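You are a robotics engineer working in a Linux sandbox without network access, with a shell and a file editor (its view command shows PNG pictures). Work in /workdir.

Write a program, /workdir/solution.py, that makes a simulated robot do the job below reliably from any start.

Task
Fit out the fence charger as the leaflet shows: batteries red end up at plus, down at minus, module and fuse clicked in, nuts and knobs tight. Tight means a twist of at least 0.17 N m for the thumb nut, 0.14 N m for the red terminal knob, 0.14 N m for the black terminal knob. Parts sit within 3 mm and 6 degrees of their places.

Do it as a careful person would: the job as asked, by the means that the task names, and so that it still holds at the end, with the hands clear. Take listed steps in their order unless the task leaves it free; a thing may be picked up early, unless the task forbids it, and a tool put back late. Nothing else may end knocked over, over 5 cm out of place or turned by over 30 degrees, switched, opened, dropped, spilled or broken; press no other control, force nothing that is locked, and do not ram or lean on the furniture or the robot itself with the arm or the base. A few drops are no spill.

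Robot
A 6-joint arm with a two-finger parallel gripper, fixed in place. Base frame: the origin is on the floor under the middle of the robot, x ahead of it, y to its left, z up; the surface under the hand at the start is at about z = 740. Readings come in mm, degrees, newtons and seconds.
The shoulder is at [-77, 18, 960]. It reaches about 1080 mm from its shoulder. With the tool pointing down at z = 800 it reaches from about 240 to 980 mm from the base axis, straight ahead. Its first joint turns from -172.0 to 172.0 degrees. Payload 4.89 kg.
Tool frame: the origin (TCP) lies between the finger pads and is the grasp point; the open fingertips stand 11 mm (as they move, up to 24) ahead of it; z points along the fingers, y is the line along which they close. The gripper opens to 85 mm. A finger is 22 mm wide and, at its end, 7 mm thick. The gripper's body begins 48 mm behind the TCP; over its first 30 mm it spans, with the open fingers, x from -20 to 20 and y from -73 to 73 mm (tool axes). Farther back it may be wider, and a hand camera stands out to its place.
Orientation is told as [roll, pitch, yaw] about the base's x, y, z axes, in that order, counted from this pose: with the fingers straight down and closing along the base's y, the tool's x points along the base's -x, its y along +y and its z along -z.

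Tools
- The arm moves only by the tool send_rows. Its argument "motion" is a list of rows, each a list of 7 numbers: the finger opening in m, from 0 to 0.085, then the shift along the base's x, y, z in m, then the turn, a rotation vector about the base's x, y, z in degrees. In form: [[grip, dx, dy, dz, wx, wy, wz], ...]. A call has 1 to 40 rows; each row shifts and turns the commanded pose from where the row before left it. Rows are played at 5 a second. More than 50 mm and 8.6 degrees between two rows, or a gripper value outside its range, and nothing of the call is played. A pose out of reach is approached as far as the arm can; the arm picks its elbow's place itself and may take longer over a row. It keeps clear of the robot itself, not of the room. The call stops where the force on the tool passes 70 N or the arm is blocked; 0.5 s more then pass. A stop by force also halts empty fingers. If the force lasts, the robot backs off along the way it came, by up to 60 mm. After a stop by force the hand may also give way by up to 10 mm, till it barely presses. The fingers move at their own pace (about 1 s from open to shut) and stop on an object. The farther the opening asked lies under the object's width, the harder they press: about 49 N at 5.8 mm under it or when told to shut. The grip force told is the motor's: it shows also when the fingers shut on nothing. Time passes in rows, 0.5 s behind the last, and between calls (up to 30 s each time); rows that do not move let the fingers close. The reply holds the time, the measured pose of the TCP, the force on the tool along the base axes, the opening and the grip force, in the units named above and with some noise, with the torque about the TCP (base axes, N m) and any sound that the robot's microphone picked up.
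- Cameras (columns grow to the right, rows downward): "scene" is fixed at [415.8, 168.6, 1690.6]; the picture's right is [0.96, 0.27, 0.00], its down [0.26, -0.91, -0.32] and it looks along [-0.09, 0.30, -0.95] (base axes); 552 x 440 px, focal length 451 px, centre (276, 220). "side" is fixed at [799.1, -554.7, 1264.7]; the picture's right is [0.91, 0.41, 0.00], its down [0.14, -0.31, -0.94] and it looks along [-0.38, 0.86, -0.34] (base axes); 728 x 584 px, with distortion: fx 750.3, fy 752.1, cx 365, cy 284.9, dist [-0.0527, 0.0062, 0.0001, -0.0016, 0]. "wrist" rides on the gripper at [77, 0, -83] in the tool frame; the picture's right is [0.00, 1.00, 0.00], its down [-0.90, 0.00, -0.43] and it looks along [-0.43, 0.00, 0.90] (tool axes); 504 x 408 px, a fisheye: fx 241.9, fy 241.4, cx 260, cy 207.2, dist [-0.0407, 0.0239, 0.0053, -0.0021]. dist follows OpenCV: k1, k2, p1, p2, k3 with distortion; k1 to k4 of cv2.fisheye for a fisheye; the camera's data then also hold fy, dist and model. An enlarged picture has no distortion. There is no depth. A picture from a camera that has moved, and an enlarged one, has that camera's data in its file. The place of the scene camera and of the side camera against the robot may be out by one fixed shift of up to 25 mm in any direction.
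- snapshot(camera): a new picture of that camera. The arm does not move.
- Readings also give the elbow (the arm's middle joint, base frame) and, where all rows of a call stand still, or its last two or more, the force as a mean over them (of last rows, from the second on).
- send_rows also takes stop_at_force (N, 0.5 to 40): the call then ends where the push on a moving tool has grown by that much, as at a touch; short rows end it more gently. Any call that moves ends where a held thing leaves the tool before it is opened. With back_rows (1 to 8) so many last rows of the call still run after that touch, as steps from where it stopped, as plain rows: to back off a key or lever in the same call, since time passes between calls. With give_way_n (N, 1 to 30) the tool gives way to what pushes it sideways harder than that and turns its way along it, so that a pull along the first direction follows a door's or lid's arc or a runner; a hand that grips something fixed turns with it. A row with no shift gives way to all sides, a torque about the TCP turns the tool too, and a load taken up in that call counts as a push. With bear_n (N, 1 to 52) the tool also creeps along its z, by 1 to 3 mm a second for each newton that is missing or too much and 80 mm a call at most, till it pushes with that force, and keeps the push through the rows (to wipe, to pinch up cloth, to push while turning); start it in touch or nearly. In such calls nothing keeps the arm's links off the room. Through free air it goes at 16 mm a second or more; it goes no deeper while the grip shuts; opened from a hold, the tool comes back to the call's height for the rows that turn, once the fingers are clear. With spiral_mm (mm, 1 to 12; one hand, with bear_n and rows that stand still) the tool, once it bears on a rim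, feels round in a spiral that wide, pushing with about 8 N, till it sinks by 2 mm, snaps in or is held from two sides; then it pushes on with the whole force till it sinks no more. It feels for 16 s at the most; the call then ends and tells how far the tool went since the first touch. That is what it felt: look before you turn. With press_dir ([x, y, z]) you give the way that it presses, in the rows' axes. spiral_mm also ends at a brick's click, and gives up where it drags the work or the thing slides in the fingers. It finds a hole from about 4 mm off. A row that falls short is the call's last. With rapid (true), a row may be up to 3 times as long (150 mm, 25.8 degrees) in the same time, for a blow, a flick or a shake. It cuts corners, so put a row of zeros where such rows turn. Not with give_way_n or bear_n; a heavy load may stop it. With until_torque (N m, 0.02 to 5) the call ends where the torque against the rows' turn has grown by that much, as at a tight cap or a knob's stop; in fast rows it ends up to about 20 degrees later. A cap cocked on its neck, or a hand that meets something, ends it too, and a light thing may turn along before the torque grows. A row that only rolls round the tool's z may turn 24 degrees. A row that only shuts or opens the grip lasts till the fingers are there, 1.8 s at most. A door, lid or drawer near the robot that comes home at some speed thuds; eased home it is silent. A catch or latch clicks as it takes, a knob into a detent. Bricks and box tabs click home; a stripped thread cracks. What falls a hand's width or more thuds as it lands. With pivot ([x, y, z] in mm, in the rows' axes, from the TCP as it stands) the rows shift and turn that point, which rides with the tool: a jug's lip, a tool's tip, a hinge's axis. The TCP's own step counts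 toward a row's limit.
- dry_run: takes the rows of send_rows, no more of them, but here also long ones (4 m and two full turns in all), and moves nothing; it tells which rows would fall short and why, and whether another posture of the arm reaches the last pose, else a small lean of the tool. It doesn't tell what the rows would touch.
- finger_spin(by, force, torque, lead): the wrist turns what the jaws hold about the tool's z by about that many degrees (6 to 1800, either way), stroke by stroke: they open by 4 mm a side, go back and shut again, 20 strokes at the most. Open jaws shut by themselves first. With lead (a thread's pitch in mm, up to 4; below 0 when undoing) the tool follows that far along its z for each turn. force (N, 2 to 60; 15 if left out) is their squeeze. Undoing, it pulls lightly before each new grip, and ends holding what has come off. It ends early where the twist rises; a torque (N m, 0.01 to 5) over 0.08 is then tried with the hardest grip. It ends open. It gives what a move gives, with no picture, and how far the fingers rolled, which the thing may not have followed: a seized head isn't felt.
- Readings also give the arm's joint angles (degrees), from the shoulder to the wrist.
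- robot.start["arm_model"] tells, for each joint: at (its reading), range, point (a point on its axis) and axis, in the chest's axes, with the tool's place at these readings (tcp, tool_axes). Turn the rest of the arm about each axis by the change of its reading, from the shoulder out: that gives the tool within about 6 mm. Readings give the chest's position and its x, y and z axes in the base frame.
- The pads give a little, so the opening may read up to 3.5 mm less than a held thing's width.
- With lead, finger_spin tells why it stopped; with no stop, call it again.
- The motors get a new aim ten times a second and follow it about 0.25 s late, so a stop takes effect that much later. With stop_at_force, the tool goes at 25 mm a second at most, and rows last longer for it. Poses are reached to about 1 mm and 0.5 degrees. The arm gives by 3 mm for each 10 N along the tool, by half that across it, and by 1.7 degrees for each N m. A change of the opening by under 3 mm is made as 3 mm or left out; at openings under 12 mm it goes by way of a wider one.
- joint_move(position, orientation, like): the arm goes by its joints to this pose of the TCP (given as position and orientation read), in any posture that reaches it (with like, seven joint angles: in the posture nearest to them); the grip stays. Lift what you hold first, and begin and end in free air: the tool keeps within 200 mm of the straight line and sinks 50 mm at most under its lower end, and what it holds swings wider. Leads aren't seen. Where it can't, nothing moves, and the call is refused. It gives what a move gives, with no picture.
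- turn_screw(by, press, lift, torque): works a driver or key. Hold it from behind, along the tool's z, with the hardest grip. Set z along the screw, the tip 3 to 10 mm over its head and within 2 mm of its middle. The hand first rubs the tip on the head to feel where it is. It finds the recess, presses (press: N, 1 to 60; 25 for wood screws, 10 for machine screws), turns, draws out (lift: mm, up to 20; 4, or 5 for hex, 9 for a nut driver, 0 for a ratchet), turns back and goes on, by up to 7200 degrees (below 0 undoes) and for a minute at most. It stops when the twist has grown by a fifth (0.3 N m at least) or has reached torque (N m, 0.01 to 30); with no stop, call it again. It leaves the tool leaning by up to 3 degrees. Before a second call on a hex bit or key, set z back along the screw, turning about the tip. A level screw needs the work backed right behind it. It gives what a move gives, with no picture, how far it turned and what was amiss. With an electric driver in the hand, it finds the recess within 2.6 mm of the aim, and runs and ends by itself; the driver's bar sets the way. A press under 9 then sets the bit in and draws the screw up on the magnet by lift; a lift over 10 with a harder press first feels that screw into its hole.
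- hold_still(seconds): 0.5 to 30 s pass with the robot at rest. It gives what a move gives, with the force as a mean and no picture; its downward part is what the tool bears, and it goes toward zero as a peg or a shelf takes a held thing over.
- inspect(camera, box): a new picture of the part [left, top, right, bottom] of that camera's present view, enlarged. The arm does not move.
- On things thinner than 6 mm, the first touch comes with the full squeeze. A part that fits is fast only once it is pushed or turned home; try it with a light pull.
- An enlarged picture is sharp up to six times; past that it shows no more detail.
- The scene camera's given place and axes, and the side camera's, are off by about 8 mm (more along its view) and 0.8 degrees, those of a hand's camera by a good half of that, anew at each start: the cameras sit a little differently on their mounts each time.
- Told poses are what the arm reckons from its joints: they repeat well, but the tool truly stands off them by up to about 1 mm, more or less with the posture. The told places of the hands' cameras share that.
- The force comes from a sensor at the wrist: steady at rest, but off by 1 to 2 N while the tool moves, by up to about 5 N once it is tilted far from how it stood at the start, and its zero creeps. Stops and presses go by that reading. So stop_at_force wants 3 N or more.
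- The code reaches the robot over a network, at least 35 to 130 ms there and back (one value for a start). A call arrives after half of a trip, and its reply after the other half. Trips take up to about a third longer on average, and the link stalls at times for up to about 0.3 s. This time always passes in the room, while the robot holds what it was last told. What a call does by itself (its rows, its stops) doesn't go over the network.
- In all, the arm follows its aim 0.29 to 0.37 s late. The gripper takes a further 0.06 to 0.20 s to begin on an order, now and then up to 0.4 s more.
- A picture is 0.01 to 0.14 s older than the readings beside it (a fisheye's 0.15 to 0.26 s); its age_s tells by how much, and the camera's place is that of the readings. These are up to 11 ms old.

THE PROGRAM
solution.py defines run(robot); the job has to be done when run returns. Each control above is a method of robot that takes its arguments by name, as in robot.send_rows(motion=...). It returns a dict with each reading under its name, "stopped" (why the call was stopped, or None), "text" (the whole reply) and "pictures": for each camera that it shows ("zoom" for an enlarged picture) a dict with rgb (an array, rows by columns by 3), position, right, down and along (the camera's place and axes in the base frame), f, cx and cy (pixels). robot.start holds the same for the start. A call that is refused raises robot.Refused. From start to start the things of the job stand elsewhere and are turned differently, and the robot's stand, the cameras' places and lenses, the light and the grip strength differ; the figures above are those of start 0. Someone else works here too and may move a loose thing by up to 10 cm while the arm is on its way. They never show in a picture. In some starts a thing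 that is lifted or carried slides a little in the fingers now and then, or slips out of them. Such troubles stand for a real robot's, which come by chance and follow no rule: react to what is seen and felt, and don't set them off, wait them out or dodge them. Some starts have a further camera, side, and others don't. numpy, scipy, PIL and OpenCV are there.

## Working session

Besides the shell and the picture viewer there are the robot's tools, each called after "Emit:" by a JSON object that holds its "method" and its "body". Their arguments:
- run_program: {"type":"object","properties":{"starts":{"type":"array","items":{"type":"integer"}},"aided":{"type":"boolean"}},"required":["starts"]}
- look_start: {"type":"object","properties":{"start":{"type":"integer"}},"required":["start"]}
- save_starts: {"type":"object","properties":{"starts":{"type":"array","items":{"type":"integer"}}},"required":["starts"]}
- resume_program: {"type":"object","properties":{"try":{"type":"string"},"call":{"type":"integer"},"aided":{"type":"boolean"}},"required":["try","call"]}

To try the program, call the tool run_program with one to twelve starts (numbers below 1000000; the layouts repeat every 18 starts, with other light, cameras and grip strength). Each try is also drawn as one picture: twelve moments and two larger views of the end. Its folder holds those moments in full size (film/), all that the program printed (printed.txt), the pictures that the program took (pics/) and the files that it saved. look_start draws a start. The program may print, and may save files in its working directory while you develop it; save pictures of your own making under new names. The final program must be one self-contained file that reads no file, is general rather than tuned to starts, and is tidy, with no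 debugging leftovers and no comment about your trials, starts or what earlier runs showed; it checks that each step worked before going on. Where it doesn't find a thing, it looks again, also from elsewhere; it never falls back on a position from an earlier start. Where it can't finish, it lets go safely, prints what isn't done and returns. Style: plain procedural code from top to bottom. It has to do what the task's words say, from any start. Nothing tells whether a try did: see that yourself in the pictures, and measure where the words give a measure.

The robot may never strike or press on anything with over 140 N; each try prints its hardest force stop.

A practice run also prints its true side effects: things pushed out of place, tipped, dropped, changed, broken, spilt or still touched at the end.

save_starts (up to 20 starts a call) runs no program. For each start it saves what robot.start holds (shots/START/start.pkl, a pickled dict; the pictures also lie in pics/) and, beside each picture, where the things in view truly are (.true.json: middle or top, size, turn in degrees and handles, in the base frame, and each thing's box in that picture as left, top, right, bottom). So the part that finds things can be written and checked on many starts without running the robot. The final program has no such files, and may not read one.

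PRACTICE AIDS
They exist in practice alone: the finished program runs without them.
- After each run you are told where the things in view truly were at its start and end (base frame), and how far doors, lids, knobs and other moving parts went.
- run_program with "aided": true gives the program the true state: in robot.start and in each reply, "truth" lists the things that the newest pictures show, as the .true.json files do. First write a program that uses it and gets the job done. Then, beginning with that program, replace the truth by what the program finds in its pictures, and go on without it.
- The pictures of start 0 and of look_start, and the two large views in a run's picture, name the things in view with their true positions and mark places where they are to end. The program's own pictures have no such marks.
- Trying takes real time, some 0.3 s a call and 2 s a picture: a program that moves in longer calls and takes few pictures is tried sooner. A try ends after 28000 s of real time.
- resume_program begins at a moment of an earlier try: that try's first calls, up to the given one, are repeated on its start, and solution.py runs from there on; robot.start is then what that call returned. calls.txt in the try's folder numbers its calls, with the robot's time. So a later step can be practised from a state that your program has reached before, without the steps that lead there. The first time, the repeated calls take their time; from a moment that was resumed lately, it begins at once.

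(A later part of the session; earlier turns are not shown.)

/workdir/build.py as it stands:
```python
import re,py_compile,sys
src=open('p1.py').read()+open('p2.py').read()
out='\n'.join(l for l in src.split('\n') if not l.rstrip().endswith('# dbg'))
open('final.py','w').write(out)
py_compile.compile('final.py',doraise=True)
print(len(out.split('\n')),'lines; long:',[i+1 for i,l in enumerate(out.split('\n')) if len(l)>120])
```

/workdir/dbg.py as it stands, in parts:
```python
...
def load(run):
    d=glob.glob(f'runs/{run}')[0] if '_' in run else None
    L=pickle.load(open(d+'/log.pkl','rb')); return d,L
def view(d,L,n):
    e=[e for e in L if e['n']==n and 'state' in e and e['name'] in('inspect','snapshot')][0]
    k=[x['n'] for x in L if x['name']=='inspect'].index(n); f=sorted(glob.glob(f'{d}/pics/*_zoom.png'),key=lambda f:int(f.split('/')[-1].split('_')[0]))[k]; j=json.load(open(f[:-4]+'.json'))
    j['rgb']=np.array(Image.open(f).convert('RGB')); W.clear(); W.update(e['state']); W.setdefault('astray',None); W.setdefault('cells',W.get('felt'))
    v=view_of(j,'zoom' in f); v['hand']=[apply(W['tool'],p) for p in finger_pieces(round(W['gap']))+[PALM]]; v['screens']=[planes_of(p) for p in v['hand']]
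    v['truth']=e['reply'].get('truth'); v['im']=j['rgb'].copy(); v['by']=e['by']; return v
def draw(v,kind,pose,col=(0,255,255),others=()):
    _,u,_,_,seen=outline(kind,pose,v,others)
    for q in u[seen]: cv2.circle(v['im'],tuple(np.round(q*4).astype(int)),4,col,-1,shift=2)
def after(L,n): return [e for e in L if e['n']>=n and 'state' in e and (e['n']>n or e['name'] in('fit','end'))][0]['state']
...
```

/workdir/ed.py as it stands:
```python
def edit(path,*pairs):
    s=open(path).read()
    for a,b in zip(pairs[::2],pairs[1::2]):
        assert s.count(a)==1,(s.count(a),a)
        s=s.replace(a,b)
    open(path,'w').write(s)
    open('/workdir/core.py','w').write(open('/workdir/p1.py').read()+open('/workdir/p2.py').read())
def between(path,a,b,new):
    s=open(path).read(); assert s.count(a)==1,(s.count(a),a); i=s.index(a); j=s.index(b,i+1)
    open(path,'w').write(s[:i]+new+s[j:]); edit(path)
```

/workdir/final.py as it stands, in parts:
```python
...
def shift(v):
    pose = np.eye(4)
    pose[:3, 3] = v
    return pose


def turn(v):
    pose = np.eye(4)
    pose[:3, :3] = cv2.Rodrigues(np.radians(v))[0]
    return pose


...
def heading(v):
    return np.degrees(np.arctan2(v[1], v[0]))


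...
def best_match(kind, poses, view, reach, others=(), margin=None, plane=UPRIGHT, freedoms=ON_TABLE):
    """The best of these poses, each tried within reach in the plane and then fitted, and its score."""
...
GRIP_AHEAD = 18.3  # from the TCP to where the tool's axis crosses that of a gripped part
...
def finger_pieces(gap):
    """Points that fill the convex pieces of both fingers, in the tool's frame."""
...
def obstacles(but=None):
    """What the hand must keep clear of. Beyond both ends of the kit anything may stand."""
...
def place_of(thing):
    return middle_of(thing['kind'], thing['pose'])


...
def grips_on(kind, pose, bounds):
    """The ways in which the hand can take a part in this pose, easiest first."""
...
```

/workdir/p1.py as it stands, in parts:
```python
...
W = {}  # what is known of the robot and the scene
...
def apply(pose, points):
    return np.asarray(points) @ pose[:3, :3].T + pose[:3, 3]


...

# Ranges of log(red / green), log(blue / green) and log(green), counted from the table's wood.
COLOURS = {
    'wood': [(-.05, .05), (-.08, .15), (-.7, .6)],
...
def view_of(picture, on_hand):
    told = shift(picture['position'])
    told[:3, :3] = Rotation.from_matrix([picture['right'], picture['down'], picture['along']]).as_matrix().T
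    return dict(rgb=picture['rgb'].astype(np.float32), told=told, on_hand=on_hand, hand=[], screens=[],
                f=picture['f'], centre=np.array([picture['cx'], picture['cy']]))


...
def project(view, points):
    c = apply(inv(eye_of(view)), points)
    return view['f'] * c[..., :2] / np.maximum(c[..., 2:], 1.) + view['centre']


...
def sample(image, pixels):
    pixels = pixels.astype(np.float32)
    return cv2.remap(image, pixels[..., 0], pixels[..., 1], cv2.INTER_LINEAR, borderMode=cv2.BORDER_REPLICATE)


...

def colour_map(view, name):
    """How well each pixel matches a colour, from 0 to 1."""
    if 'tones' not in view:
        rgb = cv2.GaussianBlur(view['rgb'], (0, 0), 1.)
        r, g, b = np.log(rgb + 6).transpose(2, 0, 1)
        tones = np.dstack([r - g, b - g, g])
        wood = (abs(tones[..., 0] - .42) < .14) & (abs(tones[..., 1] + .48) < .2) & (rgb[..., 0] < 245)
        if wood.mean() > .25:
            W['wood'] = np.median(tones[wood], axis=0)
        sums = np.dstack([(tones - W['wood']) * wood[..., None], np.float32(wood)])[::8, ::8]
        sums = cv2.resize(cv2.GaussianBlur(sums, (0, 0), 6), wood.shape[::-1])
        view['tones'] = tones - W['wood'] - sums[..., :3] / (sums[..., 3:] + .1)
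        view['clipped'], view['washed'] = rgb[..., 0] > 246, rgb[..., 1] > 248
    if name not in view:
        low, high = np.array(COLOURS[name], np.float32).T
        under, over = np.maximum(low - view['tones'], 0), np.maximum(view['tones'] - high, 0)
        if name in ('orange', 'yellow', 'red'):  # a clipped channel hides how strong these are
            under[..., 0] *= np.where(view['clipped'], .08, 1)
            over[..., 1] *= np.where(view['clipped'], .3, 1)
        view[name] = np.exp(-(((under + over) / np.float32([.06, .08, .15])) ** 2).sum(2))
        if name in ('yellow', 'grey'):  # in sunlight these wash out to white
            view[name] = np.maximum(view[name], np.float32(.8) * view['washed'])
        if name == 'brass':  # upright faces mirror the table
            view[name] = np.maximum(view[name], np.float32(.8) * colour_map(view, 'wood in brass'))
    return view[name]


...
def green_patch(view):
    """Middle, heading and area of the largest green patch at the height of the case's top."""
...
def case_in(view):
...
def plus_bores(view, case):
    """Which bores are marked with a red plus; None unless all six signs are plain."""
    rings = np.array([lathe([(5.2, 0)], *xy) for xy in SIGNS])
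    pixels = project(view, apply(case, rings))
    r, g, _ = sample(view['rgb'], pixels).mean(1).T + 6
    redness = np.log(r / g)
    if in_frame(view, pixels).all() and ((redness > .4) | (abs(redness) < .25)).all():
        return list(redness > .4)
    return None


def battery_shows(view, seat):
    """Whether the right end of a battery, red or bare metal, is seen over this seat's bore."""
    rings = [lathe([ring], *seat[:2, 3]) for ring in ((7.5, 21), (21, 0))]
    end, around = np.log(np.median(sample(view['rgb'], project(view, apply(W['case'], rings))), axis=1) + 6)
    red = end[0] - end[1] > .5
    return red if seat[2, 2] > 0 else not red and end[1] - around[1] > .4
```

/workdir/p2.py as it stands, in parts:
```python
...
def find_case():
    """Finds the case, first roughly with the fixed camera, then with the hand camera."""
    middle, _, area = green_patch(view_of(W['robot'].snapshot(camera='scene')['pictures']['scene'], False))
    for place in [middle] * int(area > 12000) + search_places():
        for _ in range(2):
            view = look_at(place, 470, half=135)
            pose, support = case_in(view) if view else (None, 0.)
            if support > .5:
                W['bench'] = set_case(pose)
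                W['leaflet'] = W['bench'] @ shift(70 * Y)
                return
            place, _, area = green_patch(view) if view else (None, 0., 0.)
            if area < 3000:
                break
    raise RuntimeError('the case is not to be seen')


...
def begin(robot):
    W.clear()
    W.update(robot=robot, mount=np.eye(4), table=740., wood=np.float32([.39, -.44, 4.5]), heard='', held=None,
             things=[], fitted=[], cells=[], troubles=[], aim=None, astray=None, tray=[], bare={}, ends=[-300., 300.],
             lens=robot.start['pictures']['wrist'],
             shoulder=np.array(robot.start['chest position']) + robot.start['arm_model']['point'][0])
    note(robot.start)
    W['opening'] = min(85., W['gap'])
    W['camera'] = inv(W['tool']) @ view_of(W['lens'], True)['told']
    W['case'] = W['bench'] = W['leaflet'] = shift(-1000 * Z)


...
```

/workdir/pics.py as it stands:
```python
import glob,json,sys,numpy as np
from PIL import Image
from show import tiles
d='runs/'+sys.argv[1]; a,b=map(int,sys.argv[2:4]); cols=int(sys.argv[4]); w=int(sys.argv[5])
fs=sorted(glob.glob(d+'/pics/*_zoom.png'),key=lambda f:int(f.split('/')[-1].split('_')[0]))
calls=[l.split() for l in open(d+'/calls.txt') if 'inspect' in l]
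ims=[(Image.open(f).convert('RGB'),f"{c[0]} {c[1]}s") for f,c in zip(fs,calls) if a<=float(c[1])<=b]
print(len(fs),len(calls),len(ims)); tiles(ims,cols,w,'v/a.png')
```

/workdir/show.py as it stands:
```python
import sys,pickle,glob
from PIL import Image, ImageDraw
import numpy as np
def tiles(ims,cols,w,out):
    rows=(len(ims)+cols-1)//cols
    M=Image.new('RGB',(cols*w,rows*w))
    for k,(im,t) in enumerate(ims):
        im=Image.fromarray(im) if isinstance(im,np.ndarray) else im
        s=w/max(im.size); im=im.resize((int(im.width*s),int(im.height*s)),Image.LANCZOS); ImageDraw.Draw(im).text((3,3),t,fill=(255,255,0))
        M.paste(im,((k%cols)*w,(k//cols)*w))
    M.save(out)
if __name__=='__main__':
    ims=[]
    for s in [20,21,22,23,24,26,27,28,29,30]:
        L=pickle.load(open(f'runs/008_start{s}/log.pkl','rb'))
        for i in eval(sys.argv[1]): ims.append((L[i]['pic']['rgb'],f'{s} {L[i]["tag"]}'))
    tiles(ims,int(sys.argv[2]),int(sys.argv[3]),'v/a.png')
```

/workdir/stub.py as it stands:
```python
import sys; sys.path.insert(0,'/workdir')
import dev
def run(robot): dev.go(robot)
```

View /workdir/v/a.png

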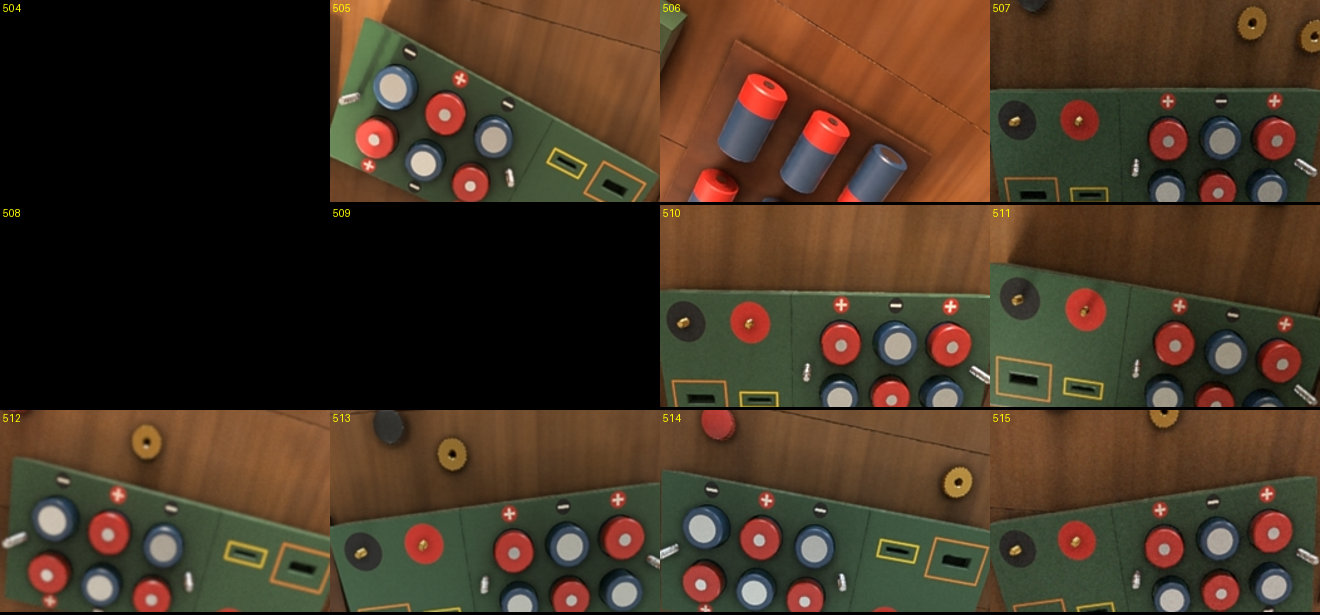

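```bash
cd /workdir; cat runs/030_start508/printed.txt runs/030_start510/printed.txt runs/030_start515/printed.txt; grep -c . runs/030_start508/calls.txt; grep hold_still runs/030_start508/calls.txt runs/030_start510/calls.txt; cat dev.py
```

```text
The nut is tightened to 0.30 N m.
The nut is tightened to 0.29 N m.
Trying again: the fingers did not get hold of the module.
Trying again: the fingers did not get hold of the module.
Trying again: the fingers did not get hold of the module.
The red knob is tightened to 0.25 N m.
The black knob is tightened to 0.40 N m.
Done: the fence charger is fitted out.
The nut is tightened to 0.30 N m.
The nut is tightened to 0.28 N m.
Trying again: the fingers did not get hold of the module.
The red knob is tightened to 0.26 N m.
The black knob is tightened to 0.26 N m.
Done: the fence charger is fitted out.
Trying again: the fingers did not get hold of the cover.
The nut is tightened to 0.31 N m.
The nut is tightened to 0.30 N m.
The red knob is tightened to 0.29 N m.
The black knob is tightened to 0.27 N m.
Done: the fence charger is fitted out.
629
runs/030_start508/calls.txt:256 501.4 s hold_still
runs/030_start508/calls.txt:257 502.4 s hold_still
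runs/030_start508/calls.txt:316 629.1 s hold_still
runs/030_start508/calls.txt:317 630.2 s hold_still
runs/030_start508/calls.txt:540 1120.7 s hold_still
runs/030_start508/calls.txt:541 1121.8 s hold_still
runs/030_start508/calls.txt:608 1256.0 s hold_still
runs/030_start508/calls.txt:609 1257.1 s hold_still
runs/030_start510/calls.txt:260 481.8 s hold_still
runs/030_start510/calls.txt:261 482.9 s hold_still
runs/030_start510/calls.txt:321 606.3 s hold_still
runs/030_start510/calls.txt:322 607.4 s hold_still
runs/030_start510/calls.txt:538 1004.1 s hold_still
runs/030_start510/calls.txt:539 1005.2 s hold_still
runs/030_start510/calls.txt:603 1135.9 s hold_still
runs/030_start510/calls.txt:604 1136.9 s hold_still
"""Development wrapper: logs calls and state."""
import pickle,time,copy,builtins,traceback,sys,os
import numpy as np
import core
from core import W
CHAOS={}; RNG=np.random.default_rng(); LOG=[]; ECHO=[]; N=[0]; T0=[time.time()]; CLOCK=[0.]
def state():
    s={k:v for k,v in W.items() if k not in('robot','lens','things')}
    s['things']=[dict(t,view=None) for t in W.get('things',[])]
    return copy.deepcopy(s)
class Proxy:
    def __init__(s,robot): s.r=robot; s.start=robot.start; s.Refused=robot.Refused
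    def __getattr__(s,name):
        f=getattr(s.r,name)
        def call(**k):
            by=[x.name for x in traceback.extract_stack()[-5:-1]]
            if name=='send_rows' and W.get('held') and CHAOS.get(W['held']['kind']) and (('travel' in by and len(k['motion'])>4) or (by[-2]=='pick_up' and len(k['motion'])==4 and RNG.random()<.4)):
                CHAOS[W['held']['kind']]-=1; m=[list(x) for x in k['motion']]; i=int(RNG.integers(0,min(len(m)-2,5))); g=m[0][0]
                m=m[:i+4]
                for x in m[i:]: x[0]=min(.085,W['held']['width']/1000+.01)
                f(motion=m); N[0]+=1; k=dict(motion=[[g,0,0,0,0,0,0]]*3); core.print('CHAOS drop',W['held']['kind'],i,len(m))
            r=f(**k); N[0]+=1; CLOCK[0]=r.get('clock',CLOCK[0])
            e=dict(n=N[0],name=name,args={a:b for a,b in k.items() if a!='motion'},rows=len(k.get('motion',[])),reply={a:b for a,b in r.items() if a not in('pictures','text')},by=[x.name for x in traceback.extract_stack()[-5:-1]])
            if name in('inspect','snapshot'): e['state']=state()
            if r.get('stopped') or r.get('heard'): e['text']=r['text']
            LOG.append(e); return r
        return call
def go(robot,resume=None):
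    out=open('log.txt','w')
    def pr(*a):
        line=f'{N[0]} {CLOCK[0]:.0f}s '+' '.join(str(x) for x in a); out.write(line+'\n'); out.flush()
        if str(a[0]).startswith(('Trying','Stopped','The hand','Not done','Done')) and (ECHO.append(1) or len(ECHO)<1 or not str(a[0]).startswith('Trying')): builtins.print(line)
    core.print=pr
    np.set_printoptions(suppress=True,precision=2,linewidth=200)
    fit=core.fit
    def logged(*a):
        LOG.append(dict(n=N[0],name='fit',state=state())); pr('== fit',a); pickle.dump(LOG,open('log.pkl','wb')); return fit(*a)
    core.fit=logged
    p=Proxy(robot); LOG.append(dict(n=0,name='start',reply={'truth':robot.start.get('truth')}))
    try:
        if resume: resume(p)
        else: core.run(p)
    except Exception:
        pr('Stopped: CRASH',traceback.format_exc()[-900:])
    finally:
        LOG.append(dict(n=N[0],name='end',state=state())); pickle.dump(LOG,open('log.pkl','wb')); core.fit=fit
        builtins.print('calls',N[0],'clock',CLOCK[0],'real',round(time.time()-T0[0]),'cpu',round(time.process_time()))
```

```bash
cd /workdir; python pics.py 030_start508 632 860 7 220; cp v/a.png v/b.png; python pics.py 030_start510 610 740 7 220
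```

```text
104 104 27
89 89 13
```

View /workdir/v/b.png

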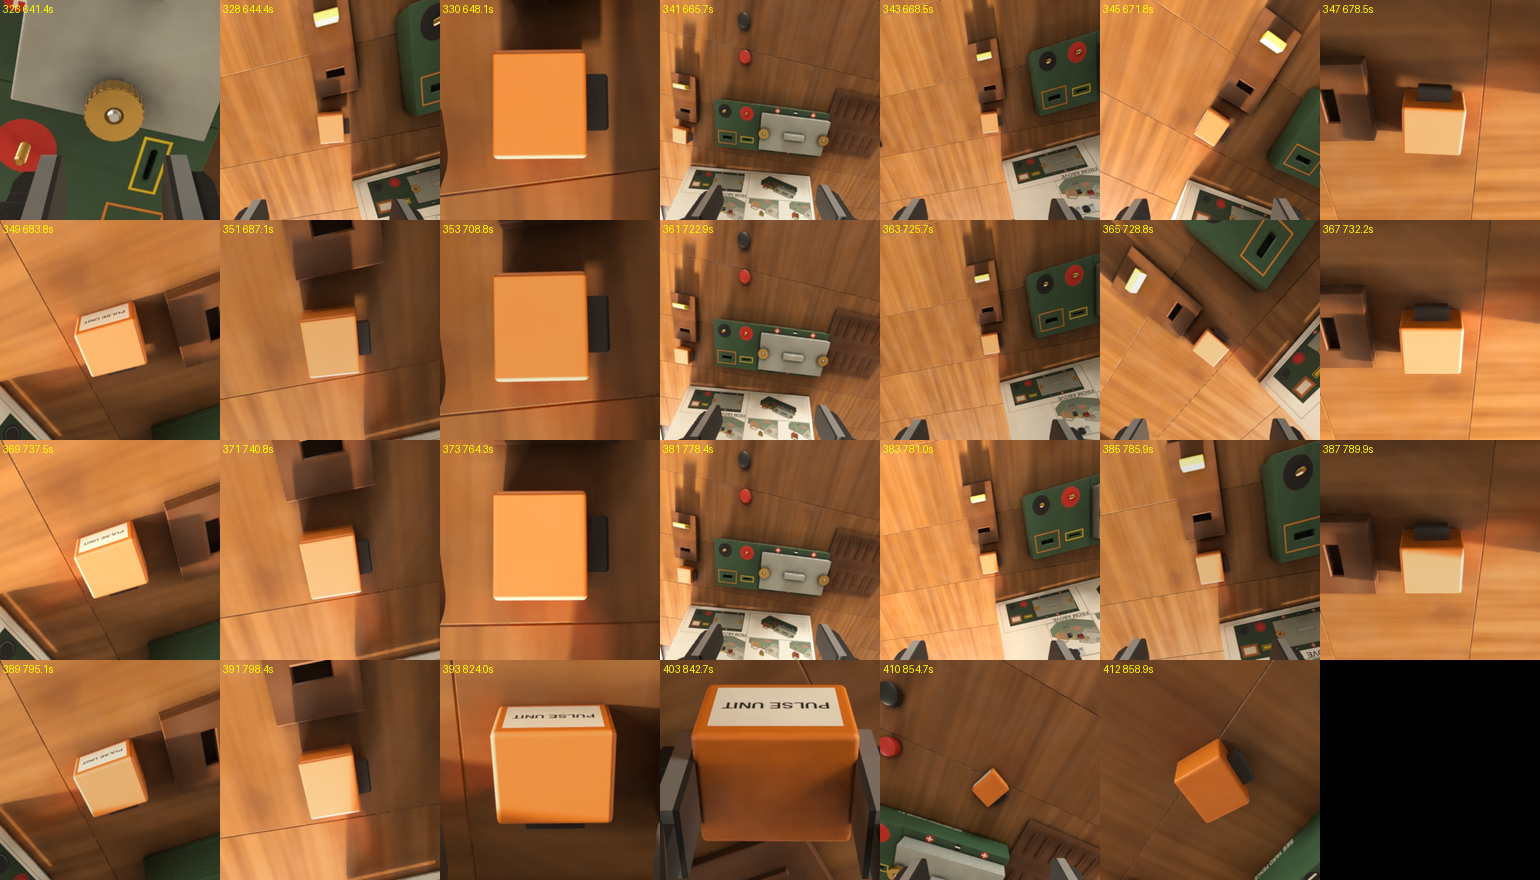

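View /workdir/v/a.png

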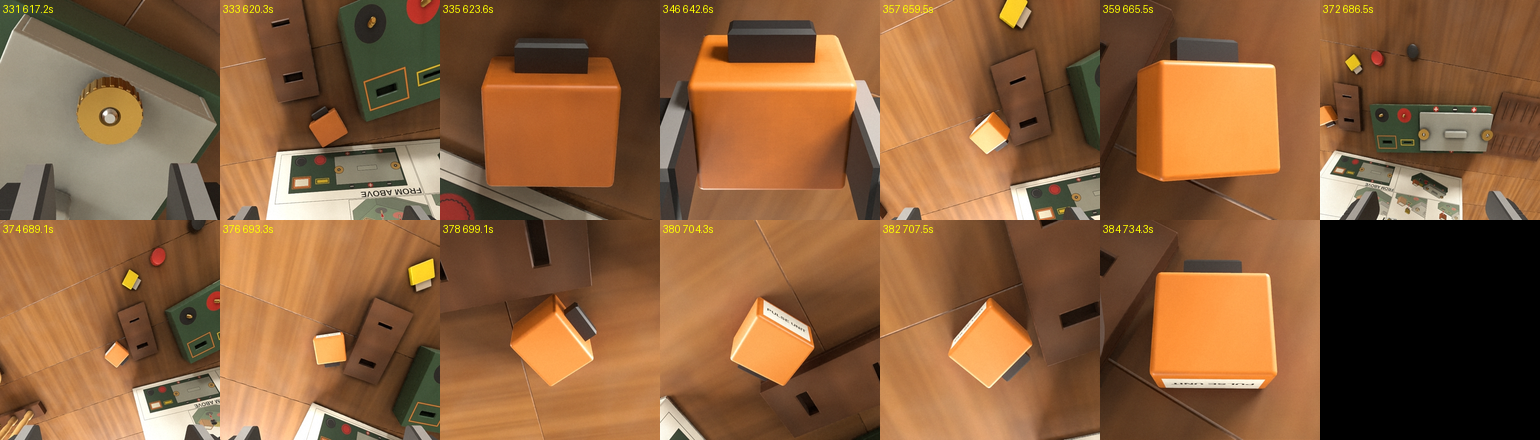

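```bash
cd /workdir; cat > e10.py <<'EOF'
from ed import *
edit('p1.py',
"""def colour_map(view, name):
    \"\"\"How well each pixel matches a colour, from 0 to 1.\"\"\"
    if 'tones' not in view:
        rgb = cv2.GaussianBlur(view['rgb'], (0, 0), 1.)
        r, g, b = np.log(rgb + 6).transpose(2, 0, 1)
        tones = np.dstack([r - g, b - g, g])
        wood = (abs(tones[..., 0] - .42) < .14) & (abs(tones[..., 1] + .48) < .2) & (rgb[..., 0] < 245)
""",
"""def tones_of(rgb):
    \"\"\"log(red / green), log(blue / green) and log(green), freed of the colour cast.\"\"\"
    r, g, b = np.moveaxis(np.log(rgb + 6), -1, 0)
    return np.stack([r - g, b - g, g], axis=-1) - W['cast']


def balance_colours(view):
    \"\"\"Measures the colour cast of light and camera in a wide view, in which the table's wood prevails.\"\"\"
    W['cast'] = np.zeros(3, np.float32)
    for widening in (2, 1, 1):
        off = tones_of(cv2.GaussianBlur(view['rgb'], (0, 0), 1.))[..., :2] - WOOD[:2]
        wood = (abs(off) < widening * WOOD_SPREAD).all(2)
        if wood.mean() > .15:
            W['cast'][:2] += np.median(off[wood], axis=0)
    return view


def colour_map(view, name):
    \"\"\"How well each pixel matches a colour, from 0 to 1.\"\"\"
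    if 'tones' not in view:
        rgb = cv2.GaussianBlur(view['rgb'], (0, 0), 1.)
        tones = tones_of(rgb)
        wood = (abs(tones[..., :2] - WOOD[:2]) < WOOD_SPREAD).all(2) & (rgb[..., 0] < 245)
""",
"""# Ranges of log(red / green), log(blue / green) and log(green), counted from the table's wood.
""",
"""WOOD, WOOD_SPREAD = np.float32([.42, -.48, 4.5]), np.float32([.14, .2])
# Ranges of log(red / green), log(blue / green) and log(green), counted from the table's wood.
""",
"""    r, g, _ = sample(view['rgb'], pixels).mean(1).T + 6
    redness = np.log(r / g)
""",
"""    redness = tones_of(sample(view['rgb'], pixels).mean(1))[:, 0]
""",
"""    end, around = np.log(np.median(sample(view['rgb'], project(view, apply(W['case'], rings))), axis=1) + 6)
    red = end[0] - end[1] > .5
    return red if seat[2, 2] > 0 else not red and end[1] - around[1] > .4""",
"""    end, around = tones_of(np.median(sample(view['rgb'], project(view, apply(W['case'], rings))), axis=1))
    red = end[0] > .5
    return red if seat[2, 2] > 0 else not red and end[2] - around[2] > .4""")
edit('p2.py',
"""    middle, _, area = green_patch(view_of(W['robot'].snapshot(camera='scene')['pictures']['scene'], False))
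""",
"""    scene = view_of(W['robot'].snapshot(camera='scene')['pictures']['scene'], False)
    middle, _, area = green_patch(balance_colours(scene))
""",
"""            pose, support = case_in(view) if view else (None, 0.)
""",
"""            pose, support = case_in(balance_colours(view)) if view else (None, 0.)
""",
"""wood=np.float32([.39, -.44, 4.5]), heard=''""","""wood=WOOD, cast=0., heard=''""")
EOF
python e10.py; python build.py
cat > u3.py <<'EOF'
from dbg import *
W.update(mount=np.eye(4),table=740.,wood=WOOD,cast=0.,astray=None)
seen={}
for d in sorted(glob.glob('runs/*_start*')):
    s=int(d.split('start')[1]); fs=sorted(glob.glob(d+'/pics/*_scene.png'))
    zs=sorted(glob.glob(d+'/pics/*_zoom.png'),key=lambda f:int(f.split('/')[-1].split('_')[0]))
    if s in seen or not fs or len(zs)<30: continue
    row=[]
    for f,hand in ((fs[0],False),(zs[0],True)):
        j=json.load(open(f[:-4]+'.json')); j['rgb']=np.array(Image.open(f).convert('RGB'))
        W['wood']=WOOD; v=balance_colours(view_of(j,hand)); m,y,a=green_patch(v)
        row+=[*W['cast'][:2],a/1000,*(m[:2] if m is not None else (0,0))]
    seen[s]=np.array(row)
A=np.array(list(seen.values())); S=list(seen); print(len(A)); print(A.min(0),A.max(0),sep='\n')
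e=np.hypot(A[:,3]-A[:,8],A[:,4]-A[:,9])
for i in np.argsort(-e)[:6]: print(S[i],A[i],e[i].round())
for i in np.argsort(A[:,2])[:5]: print(S[i],A[i],e[i].round())
for i in np.argsort(A[:,7])[:5]: print(S[i],A[i],e[i].round())
EOF
python u3.py
```

```text
1768 lines; long: []
129
[ -0.09  -0.14  23.98 259.37 107.01  -0.14  -0.14  31.   271.31 108.92]
[  0.1    0.12  38.43 642.14 734.98   0.17   0.11  37.96 629.76 717.43]
202 [  0.03  -0.01  36.18 300.98 606.23   0.05  -0.04  35.49 327.53 627.98] 34.0
14 [ -0.05   0.1   36.43 341.91 673.49  -0.06   0.11  34.45 333.9  706.08] 34.0
253 [  0.03  -0.06  23.98 259.37 646.96   0.01  -0.02  32.71 271.31 615.59] 34.0
297 [ -0.01  -0.03  34.36 491.9  588.37  -0.03  -0.01  37.96 516.94 609.03] 32.0
411 [  0.06  -0.12  34.74 301.32 634.29   0.06  -0.07  33.07 331.16 621.84] 32.0
276 [ -0.01   0.    37.42 583.23 213.52  -0.05   0.01  35.88 608.13 194.69] 31.0
253 [  0.03  -0.06  23.98 259.37 646.96   0.01  -0.02  32.71 271.31 615.59] 34.0
415 [ -0.09   0.05  27.54 281.04 597.86  -0.07   0.03  34.95 282.82 610.04] 12.0
109 [  0.01  -0.07  28.49 293.47 613.51  -0.01  -0.05  31.83 281.   610.86] 13.0
1 [  0.05  -0.11  28.64 291.12 609.04   0.01  -0.05  31.39 277.12 611.2 ] 14.0
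232 [ -0.05   0.02  28.8  468.36 646.16   0.01  -0.    34.44 459.04 628.05] 20.0
264 [ -0.06  -0.03  33.47 352.01 617.14  -0.02  -0.03  31.   358.76 631.31] 16.0
12 [  0.04  -0.05  34.01 347.82 632.72   0.    -0.02  31.14 362.43 633.48] 15.0
239 [ -0.03   0.02  34.6  569.54 246.16  -0.01   0.01  31.15 589.3  254.19] 21.0
505 [  0.03  -0.06  37.97 302.29 626.51   0.03  -0.05  31.2  280.82 612.78] 25.0
1 [  0.05  -0.11  28.64 291.12 609.04   0.01  -0.05  31.39 277.12 611.2 ] 14.0
```

```bash
cd /workdir; cp stub.py solution.py
```

```text
(no output)
```

Emit:
{"method": "run_program", "body": {"starts": [506,508,510,515], "aided": true}}

```text
start 506: the program ran to its end; ended at 1076 s after 582 calls; force stops 0; side effects: none; picture: runs/031_start506/film.png
truly, at the start (base frame, mm): fence charger case middle [325.0, 657.0, 785.0], turned -49.0 degrees; battery middle [79.0, 890.0, 762.0], turned -45.0 degrees; battery middle [117.0, 849.0, 762.0], turned -45.0 degrees; battery middle [157.0, 809.0, 762.0], turned -45.0 degrees; battery middle [144.0, 955.0, 762.0], turned -45.0 degrees; battery middle [184.0, 915.0, 762.0], turned -45.0 degrees; battery middle [222.0, 874.0, 762.0], turned -45.0 degrees; battery cover middle [570.0, 415.0, 761.0], turned -120.0 degrees; thumb nut middle [127.0, 691.0, 747.0], turned -65.0 degrees; thumb nut middle [215.0, 484.0, 747.0], turned -95.0 degrees; red terminal knob middle [214.0, 567.0, 751.0], turned 139.0 degrees; black terminal knob middle [304.0, 492.0, 751.0], turned -48.0 degrees; pulse module middle [530.0, 566.0, 770.0], turned -45.0 degrees; blade fuse middle [431.0, 482.0, 744.0], turned -123.0 degrees
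truly, at the end (base frame, mm): fence charger case middle [325.0, 658.0, 785.0], turned -49.0 degrees; battery middle [335.0, 683.0, 779.0], turned 170.0 degrees; battery middle [237.0, 723.0, 779.0], turned 160.0 degrees; battery middle [304.0, 718.0, 779.0], turned 143.0 degrees; battery middle [274.0, 754.0, 779.0], turned -111.0 degrees; battery middle [268.0, 689.0, 779.0], turned 178.0 degrees; battery middle [299.0, 653.0, 779.0], turned 143.0 degrees; battery cover middle [286.0, 703.0, 809.0], turned -49.0 degrees; thumb nut middle [237.0, 761.0, 821.0], turned -91.0 degrees; thumb nut middle [336.0, 646.0, 821.0], turned -117.0 degrees; red terminal knob middle [340.0, 583.0, 799.0], turned 142.0 degrees; black terminal knob middle [376.0, 540.0, 799.0], turned -51.0 degrees; pulse module middle [426.0, 590.0, 802.0], turned -50.0 degrees; blade fuse middle [390.0, 631.0, 794.0], turned -50.0 degrees; leaflet middle [610.0, 768.0, 873.0], turned -45.0 degrees
582 1076s Done: the fence charger is fitted out.
calls 582 clock 1075.5 real 1032 cpu 45

start 508: the program ran to its end; ended at 1240 s after 674 calls; force stops 0; side effects: none; picture: runs/031_start508/film.png
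truly, at the start (base frame, mm): fence charger case middle [326.0, 634.0, 785.0], turned -41.0 degrees; battery middle [44.0, 784.0, 762.0], turned -45.0 degrees; battery middle [82.0, 743.0, 762.0], turned -45.0 degrees; battery middle [122.0, 703.0, 762.0], turned -45.0 degrees; battery middle [109.0, 849.0, 762.0], turned -45.0 degrees; battery middle [148.0, 809.0, 762.0], turned -45.0 degrees; battery middle [187.0, 768.0, 762.0], turned -45.0 degrees; battery cover middle [470.0, 230.0, 761.0], turned 46.0 degrees; thumb nut middle [148.0, 617.0, 747.0], turned 18.0 degrees; thumb nut middle [235.0, 539.0, 747.0], turned -70.0 degrees; red terminal knob middle [279.0, 457.0, 751.0], turned -74.0 degrees; black terminal knob middle [241.0, 405.0, 751.0], turned -32.0 degrees; pulse module middle [560.0, 500.0, 755.0], turned 38.0 degrees; blade fuse middle [453.0, 417.0, 762.0], turned -45.0 degrees; tree spindle middle [704.0, 138.0, 854.0], turned -45.0 degrees
truly, at the end (base frame, mm): fence charger case middle [325.0, 635.0, 785.0], turned -41.0 degrees; battery middle [260.0, 723.0, 779.0], turned -162.0 degrees; battery middle [229.0, 687.0, 779.0], turned 151.0 degrees; battery middle [296.0, 692.0, 779.0], turned -177.0 degrees; battery middle [331.0, 660.0, 779.0], turned 173.0 degrees; battery middle [264.0, 656.0, 779.0], turned 172.0 degrees; battery middle [300.0, 626.0, 779.0], turned 149.0 degrees; battery cover middle [280.0, 674.0, 809.0], turned 139.0 degrees; thumb nut middle [338.0, 624.0, 821.0], turned -28.0 degrees; thumb nut middle [223.0, 724.0, 821.0], turned -78.0 degrees; red terminal knob middle [350.0, 563.0, 799.0], turned -60.0 degrees; black terminal knob middle [393.0, 526.0, 799.0], turned -26.0 degrees; pulse module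 middle [435.0, 582.0, 802.0], turned 139.0 degrees; blade fuse middle [393.0, 619.0, 795.0], turned 138.0 degrees; leaflet middle [529.0, 796.0, 873.0], turned -40.0 degrees
674 1240s Done: the fence charger is fitted out.
calls 674 clock 1239.7 real 1218 cpu 49

start 510: the program ran to its end; ended at 1114 s after 616 calls; force stops 0; side effects: none; picture: runs/031_start510/film.png
truly, at the start (base frame, mm): fence charger case middle [613.0, 201.0, 785.0], turned -82.0 degrees; battery middle [535.0, 523.0, 762.0], turned -90.0 degrees; battery middle [533.0, 467.0, 762.0], turned -90.0 degrees; battery middle [533.0, 411.0, 762.0], turned -90.0 degrees; battery middle [627.0, 523.0, 762.0], turned -90.0 degrees; battery middle [627.0, 467.0, 762.0], turned -90.0 degrees; battery middle [625.0, 411.0, 762.0], turned -90.0 degrees; battery cover middle [549.0, -232.0, 761.0], turned -160.0 degrees; thumb nut middle [320.0, 186.0, 747.0], turned -55.0 degrees; thumb nut middle [439.0, 256.0, 747.0], turned 129.0 degrees; red terminal knob middle [471.0, 53.0, 751.0], turned 94.0 degrees; black terminal knob middle [446.0, 134.0, 751.0], turned -72.0 degrees; pulse module middle [696.0, 8.0, 755.0], turned -69.0 degrees; blade fuse middle [491.0, -5.0, 744.0], turned -50.0 degrees; leaflet middle [843.0, 117.0, 873.0], turned -95.0 degrees
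truly, at the end (base frame, mm): fence charger case middle [612.0, 201.0, 785.0], turned -82.0 degrees; battery middle [621.0, 311.0, 779.0], turned 172.0 degrees; battery middle [575.0, 305.0, 779.0], turned 110.0 degrees; battery middle [628.0, 264.0, 779.0], turned 109.0 degrees; battery middle [581.0, 258.0, 779.0], turned 140.0 degrees; battery middle [634.0, 217.0, 779.0], turned 126.0 degrees; battery middle [588.0, 212.0, 779.0], turned 93.0 degrees; battery cover middle [604.0, 261.0, 809.0], turned -82.0 degrees; thumb nut middle [615.0, 186.0, 821.0], turned -73.0 degrees; thumb nut middle [594.0, 336.0, 821.0], turned 129.0 degrees; red terminal knob middle [584.0, 131.0, 799.0], turned 107.0 degrees; black terminal knob middle [591.0, 75.0, 799.0], turned -74.0 degrees; pulse module middle [660.0, 89.0, 802.0], turned -82.0 degrees; blade fuse middle [653.0, 144.0, 794.0], turned -82.0 degrees; leaflet middle [843.0, 117.0, 873.0], turned -95.0 degrees
616 1114s Done: the fence charger is fitted out.
calls 616 clock 1113.8 real 1068 cpu 61

start 515: the program ran to its end; ended at 1228 s after 612 calls; force stops 0; side effects: none; picture: runs/031_start515/film.png
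truly, at the start (base frame, mm): fence charger case middle [419.0, 622.0, 785.0], turned -33.0 degrees; battery middle [114.0, 784.0, 762.0], turned -45.0 degrees; battery middle [153.0, 743.0, 762.0], turned -45.0 degrees; battery middle [192.0, 703.0, 762.0], turned -45.0 degrees; battery middle [179.0, 849.0, 762.0], turned -45.0 degrees; battery middle [219.0, 809.0, 762.0], turned -45.0 degrees; battery middle [257.0, 768.0, 762.0], turned -45.0 degrees; battery cover middle [479.0, 245.0, 761.0], turned -175.0 degrees; thumb nut middle [324.0, 526.0, 747.0], turned -44.0 degrees; thumb nut middle [264.0, 455.0, 747.0], turned -2.0 degrees; red terminal knob middle [274.0, 364.0, 751.0], turned 140.0 degrees; black terminal knob middle [388.0, 453.0, 751.0], turned 177.0 degrees; pulse module middle [638.0, 331.0, 755.0], turned -100.0 degrees; blade fuse middle [523.0, 417.0, 762.0], turned -45.0 degrees
truly, at the end (base frame, mm): fence charger case middle [418.0, 622.0, 785.0], turned -33.0 degrees; battery middle [420.0, 648.0, 779.0], turned -169.0 degrees; battery middle [315.0, 661.0, 779.0], turned 143.0 degrees; battery middle [381.0, 675.0, 779.0], turned 145.0 degrees; battery middle [355.0, 636.0, 779.0], turned -167.0 degrees; battery middle [342.0, 701.0, 779.0], turned 116.0 degrees; battery middle [394.0, 609.0, 779.0], turned 139.0 degrees; battery cover middle [368.0, 655.0, 809.0], turned -33.0 degrees; thumb nut middle [431.0, 613.0, 821.0], turned -75.0 degrees; thumb nut middle [304.0, 697.0, 821.0], turned -2.0 degrees; red terminal knob middle [452.0, 554.0, 799.0], turned 142.0 degrees; black terminal knob middle [498.0, 523.0, 799.0], turned 175.0 degrees; pulse module middle [533.0, 584.0, 802.0], turned -33.0 degrees; blade fuse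 middle [487.0, 614.0, 794.0], turned -33.0 degrees; leaflet middle [634.0, 716.0, 873.0], turned -42.0 degrees
612 1228s Done: the fence charger is fitted out.
calls 612 clock 1227.8 real 1141 cpu 100
```

```bash
cd /workdir; cp final.py solution.py; for s in 506 508 510 515; do echo == $s; grep -n "Trying" runs/031_start$s/log.txt; done; grep -A28 "fit ('module" runs/031_start508/log.txt | cut -c1-190; grep -B6 -A3 "did not get" runs/031_start51[05]/log.txt | cut -c15-200
```

```text
== 506
== 508
== 510
111:293 515s Trying again: the nut is no longer where it was.
== 515
139:354 704s Trying again: the module slipped out of the fingers.
359 684s == fit ('module',)
361 687s module at [562. 498. 756.] 0.67 grip 44 60 0.5 lean 0 rest True
363 692s   close look [ 0.2 -0.8  0.  -0.  -0.   0.1] 0.81
372 706s   gripped module gap 44.0 force [-0.9 -0.5  1. ] touched False
376 714s   hold [ 0.1  0.3 -0.1] [ 0. -0.  0.] 0.88 [0]
384 727s module at [189. 541. 756.] 0.76 grip 44 60 0.8 lean 35 rest False
386 733s   close look [ 0.5  0.3  0.  -0.  -0.   0.2] 0.96
393 745s   gripped module gap 44.0 force [ 0.9 -2.6  0.7] touched False
397 754s   case [-0.5   0.05 -0.69  0.    0.    0.01] 0.92
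398 754s   hold [-0.9  0.8  0.5] [-0.  -0.6 -0. ] 0.96 [1]
403 762s     push -0.2 [2.1 2.8 3.7] 
404 764s     push 0.8 [2.5 2.7 6. ] 
405 765s     push 2.1 [0.7 2.5 7.9] 
406 767s     push 2.8 [ 1.2  1.2 11.2] 
407 768s     push 3.6 [ 0.6  0.3 15.2] 
411 774s   try 0 in by 6.1 True force [2.6 3.1 2.3] off [0.3 0.3] 
412 775s     push -0.1 [0.1 0.4 6.6] 
413 777s     push 0.1 [-0.   1.8 11.3] 
414 778s     push 0.1 [-0.3 -0.1 15.8] 
415 780s     push 4.3 [ 0.4  0.5 12.2] snap
423 791s fitted module
423 791s == fit ('fuse',)
425 794s fuse at [452. 418. 768.] 0.65 grip 9 25 0.4 lean 0 rest False
427 798s   close look [0.1 0.3 0.  0.  0.  0.2] 0.58
436 812s   gripped fuse gap 8.8 force [-1.  -0.   0.1] touched False
440 823s   case [ 0.81 -0.05  0.51  0.    0.   -0.01] 0.97
441 823s   hold [-2.5  0.5 -0.4] [ 0.  -4.8 -1. ] 0.91 [2]
444 829s     push -0.0 [-0.8 -0.7  4.2] 
445 830s     push 0.5 [-1.6 -1.3  8.5] 
```

```bash
cd /workdir; cat > u4.py <<'EOF'
from dbg import *
d,L=load('031_start508'); W.clear(); W.update(after(L,362))
th=max([t for t in W['things'] if t['kind']=='module'],key=lambda t:t['score'])
print([(t['kind'],place_of(t).round()) for t in W['things']])
b=obstacles(but=th)
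for g in grips_on('module',th['pose'],b):
    tips=apply(g['hold'],finger_pieces(round(g['width']))[0]); 
    print(g['width'],g['opening'],round(g['cost'],1),'lean',np.degrees(np.arccos(min(1,-g['tool'][2,2]))).round(),'lowest tip over table',(apply(g['tool'],finger_pieces(round(g['width']))[0])[:,2].min()-W['table']).round(1), 'pinch in part',apply(g['hold'],GRIP_AHEAD*Z).round(1))
EOF
python u4.py; grep -h "grip 48\|grip 32" -A3 runs/0*/log.txt | grep "grip 48\|grip 32\|gripped" | cut -c1-120 | head -40
```

```text
[('module', array([562., 498., 756.])), ('fuse', array([452., 419., 768.])), ('red knob', array([278., 458., 754.])), ('black knob', array([240., 406., 754.]))]
44 60 0.4 lean 0.0 lowest tip over table 11.5 pinch in part [ 0. -0. 29.]
44 60 0.5 lean 0.0 lowest tip over table 11.5 pinch in part [ 0. -0. 29.]
48.0 64.0 2.0 lean 0.0 lowest tip over table 12.2 pinch in part [ 0. -0. 24.]
44 60 2.5 lean 35.0 lowest tip over table 5.9 pinch in part [-0. -0. 24.]
48.0 64.0 5.0 lean 30.0 lowest tip over table 7.0 pinch in part [ 0.  0. 24.]
44 60 7.1 lean 35.0 lowest tip over table 14.9 pinch in part [-0.  9. 24.]
44 60 7.5 lean 45.0 lowest tip over table 13.8 pinch in part [-0.  9. 24.]
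48.0 64.0 10.6 lean 30.0 lowest tip over table 7.0 pinch in part [-0.  0. 24.]
217 384s module at [475. 548. 756.] 0.51 grip 48.0 64.0 5.3 lean 0 rest True
228 403s   gripped module gap 47.9 force [0.5 0.3 0.8] touched False
201 359s fuse at [434. 593. 793.] 0.99 grip 32.0 48.0 2.2 lean 0 rest True
210 373s   gripped fuse gap 31.9 force [-0.6 -0.1  0.4] touched False
202 426s module at [ 721. -352.  762.] 0.33 grip 48.0 64.0 5.2 lean 30 rest True
322 681s fuse at [499. 530. 745.] 0.74 grip 32.0 40.0 11.3 lean 0 rest True
328 704s   gripped fuse gap 32.0 force [-0.   0.3  1.1] touched False
345 735s fuse at [477. 521. 755.] 0.68 grip 32.0 48.0 11.6 lean 30 rest True
356 764s   gripped fuse gap 32.0 force [ 1.  -1.1  2.5] touched False
607 1306s fuse at [428. 380. 746.] 0.84 grip 32.0 48.0 2.3 lean 1 rest True
613 1332s   gripped fuse gap 32.0 force [ 0.3 -0.2  1.2] touched False
862 1685s fuse at [652. 143. 792.] 0.84 grip 32.0 48.0 2.7 lean 1 rest True
871 1719s   gripped fuse gap 31.9 force [1.  1.2 0.9] touched False
498 1122s module at [671. 618. 755.] 0.79 grip 48.0 64.0 2.0 lean 0 rest True
507 1137s   gripped module gap 48.0 force [ 0.6 -1.4 -0.4] touched False
523 1164s module at [773. 559. 755.] 0.79 grip 48.0 64.0 2.3 lean 0 rest True
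534 1206s   gripped module gap 48.0 force [ 0.6 -2.  -0.9] touched False
1007 2162s fuse at [299. 669. 793.] 0.72 grip 32.0 48.0 2.7 lean 2 rest True
1015 2188s   gripped fuse gap 32.0 force [ 0.  -0.3  0.7] touched False
525 1088s module at [510. 651. 755.] 0.67 grip 48.0 64.0 2.7 lean 1 rest True
536 1128s   gripped module gap 48.1 force [ 0.4 -0.   1. ] touched False
319 602s module at [670. 617. 755.] 0.67 grip 48.0 64.0 2.0 lean 0 rest True
330 618s   gripped module gap 47.9 force [-0.4  0.4  1.3] touched False
507 1102s module at [671. 605. 756.] 0.84 grip 48.0 64.0 2.0 lean 0 rest True
518 1140s   gripped module gap 48.1 force [0.5 1.1 0.4] touched False
14 1302s fuse at [403. 481. 755.] 0.79 grip 32.0 48.0 4.3 lean 45 rest True
25 1334s   gripped fuse gap 31.9 force [-0.2 -0.1  1.1] touched False
367 729s module at [666. 465. 762.] 0.75 grip 48.0 64.0 5.1 lean 45 rest True
375 763s   gripped module gap 48.0 force [ 0.4 -0.8  0.6] touched False
```

```bash
cd /workdir; cat > u5.py <<'EOF'
from dbg import *
d,L=load('031_start508'); v=view(d,L,361); S=after(L,362); W.update(S)
th=max([t for t in W['things'] if t['kind']=='module'],key=lambda t:t['score'])
fz=[t for t in W['things'] if t['kind']=='fuse'][0]
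poses=[shift(np.r_[fz['pose'][:2,3],W['table']])@turn(y*Z)@shift(30*Y) for y in range(0,360,3)]
best=(None,0)
for y in range(0,360,15):
    p=shift(np.r_[fz['pose'][:2,3],W['table']])@turn(y*Z)@shift(30*Y)
    r=best_match('holder',[p],v,12)
    if r[1]>best[1]: best=r
print(best[0][:3,3],heading(best[0][:3,1]),best[1])
draw(v,'holder',best[0]); draw(v,'module',th['pose'],(255,0,255)); Image.fromarray(v['im']).save('v/a.png')
W['things'].append(dict(kind='holder',pose=best[0],score=.5,view=None))
b=obstacles(but=th)
for g in grips_on('module',th['pose'],b):
    print(g['width'],g['opening'],round(g['cost'],1),'lean',np.degrees(np.arccos(min(1,-g['tool'][2,2]))).round(),'lowest tip over table',(apply(g['tool'],finger_pieces(round(g['width']))[0])[:,2].min()-W['table']).round(1), 'pinch in part',apply(g['hold'],GRIP_AHEAD*Z).round(1))
EOF
python u5.py
```

```text
[471.92 441.56 740.64] 44.73027712719296 0.39272610655883944
44 60 0.4 lean 0.0 lowest tip over table 11.5 pinch in part [ 0. -0. 29.]
44 60 0.5 lean 0.0 lowest tip over table 11.5 pinch in part [ 0. -0. 29.]
48.0 64.0 2.0 lean 0.0 lowest tip over table 12.2 pinch in part [ 0. -0. 24.]
44 60 2.5 lean 35.0 lowest tip over table 5.9 pinch in part [-0. -0. 24.]
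48.0 64.0 5.0 lean 30.0 lowest tip over table 7.0 pinch in part [ 0.  0. 24.]
44 60 7.1 lean 35.0 lowest tip over table 14.9 pinch in part [-0.  9. 24.]
44 60 7.5 lean 45.0 lowest tip over table 13.8 pinch in part [-0.  9. 24.]
48.0 64.0 10.6 lean 30.0 lowest tip over table 7.0 pinch in part [-0.  0. 24.]
```

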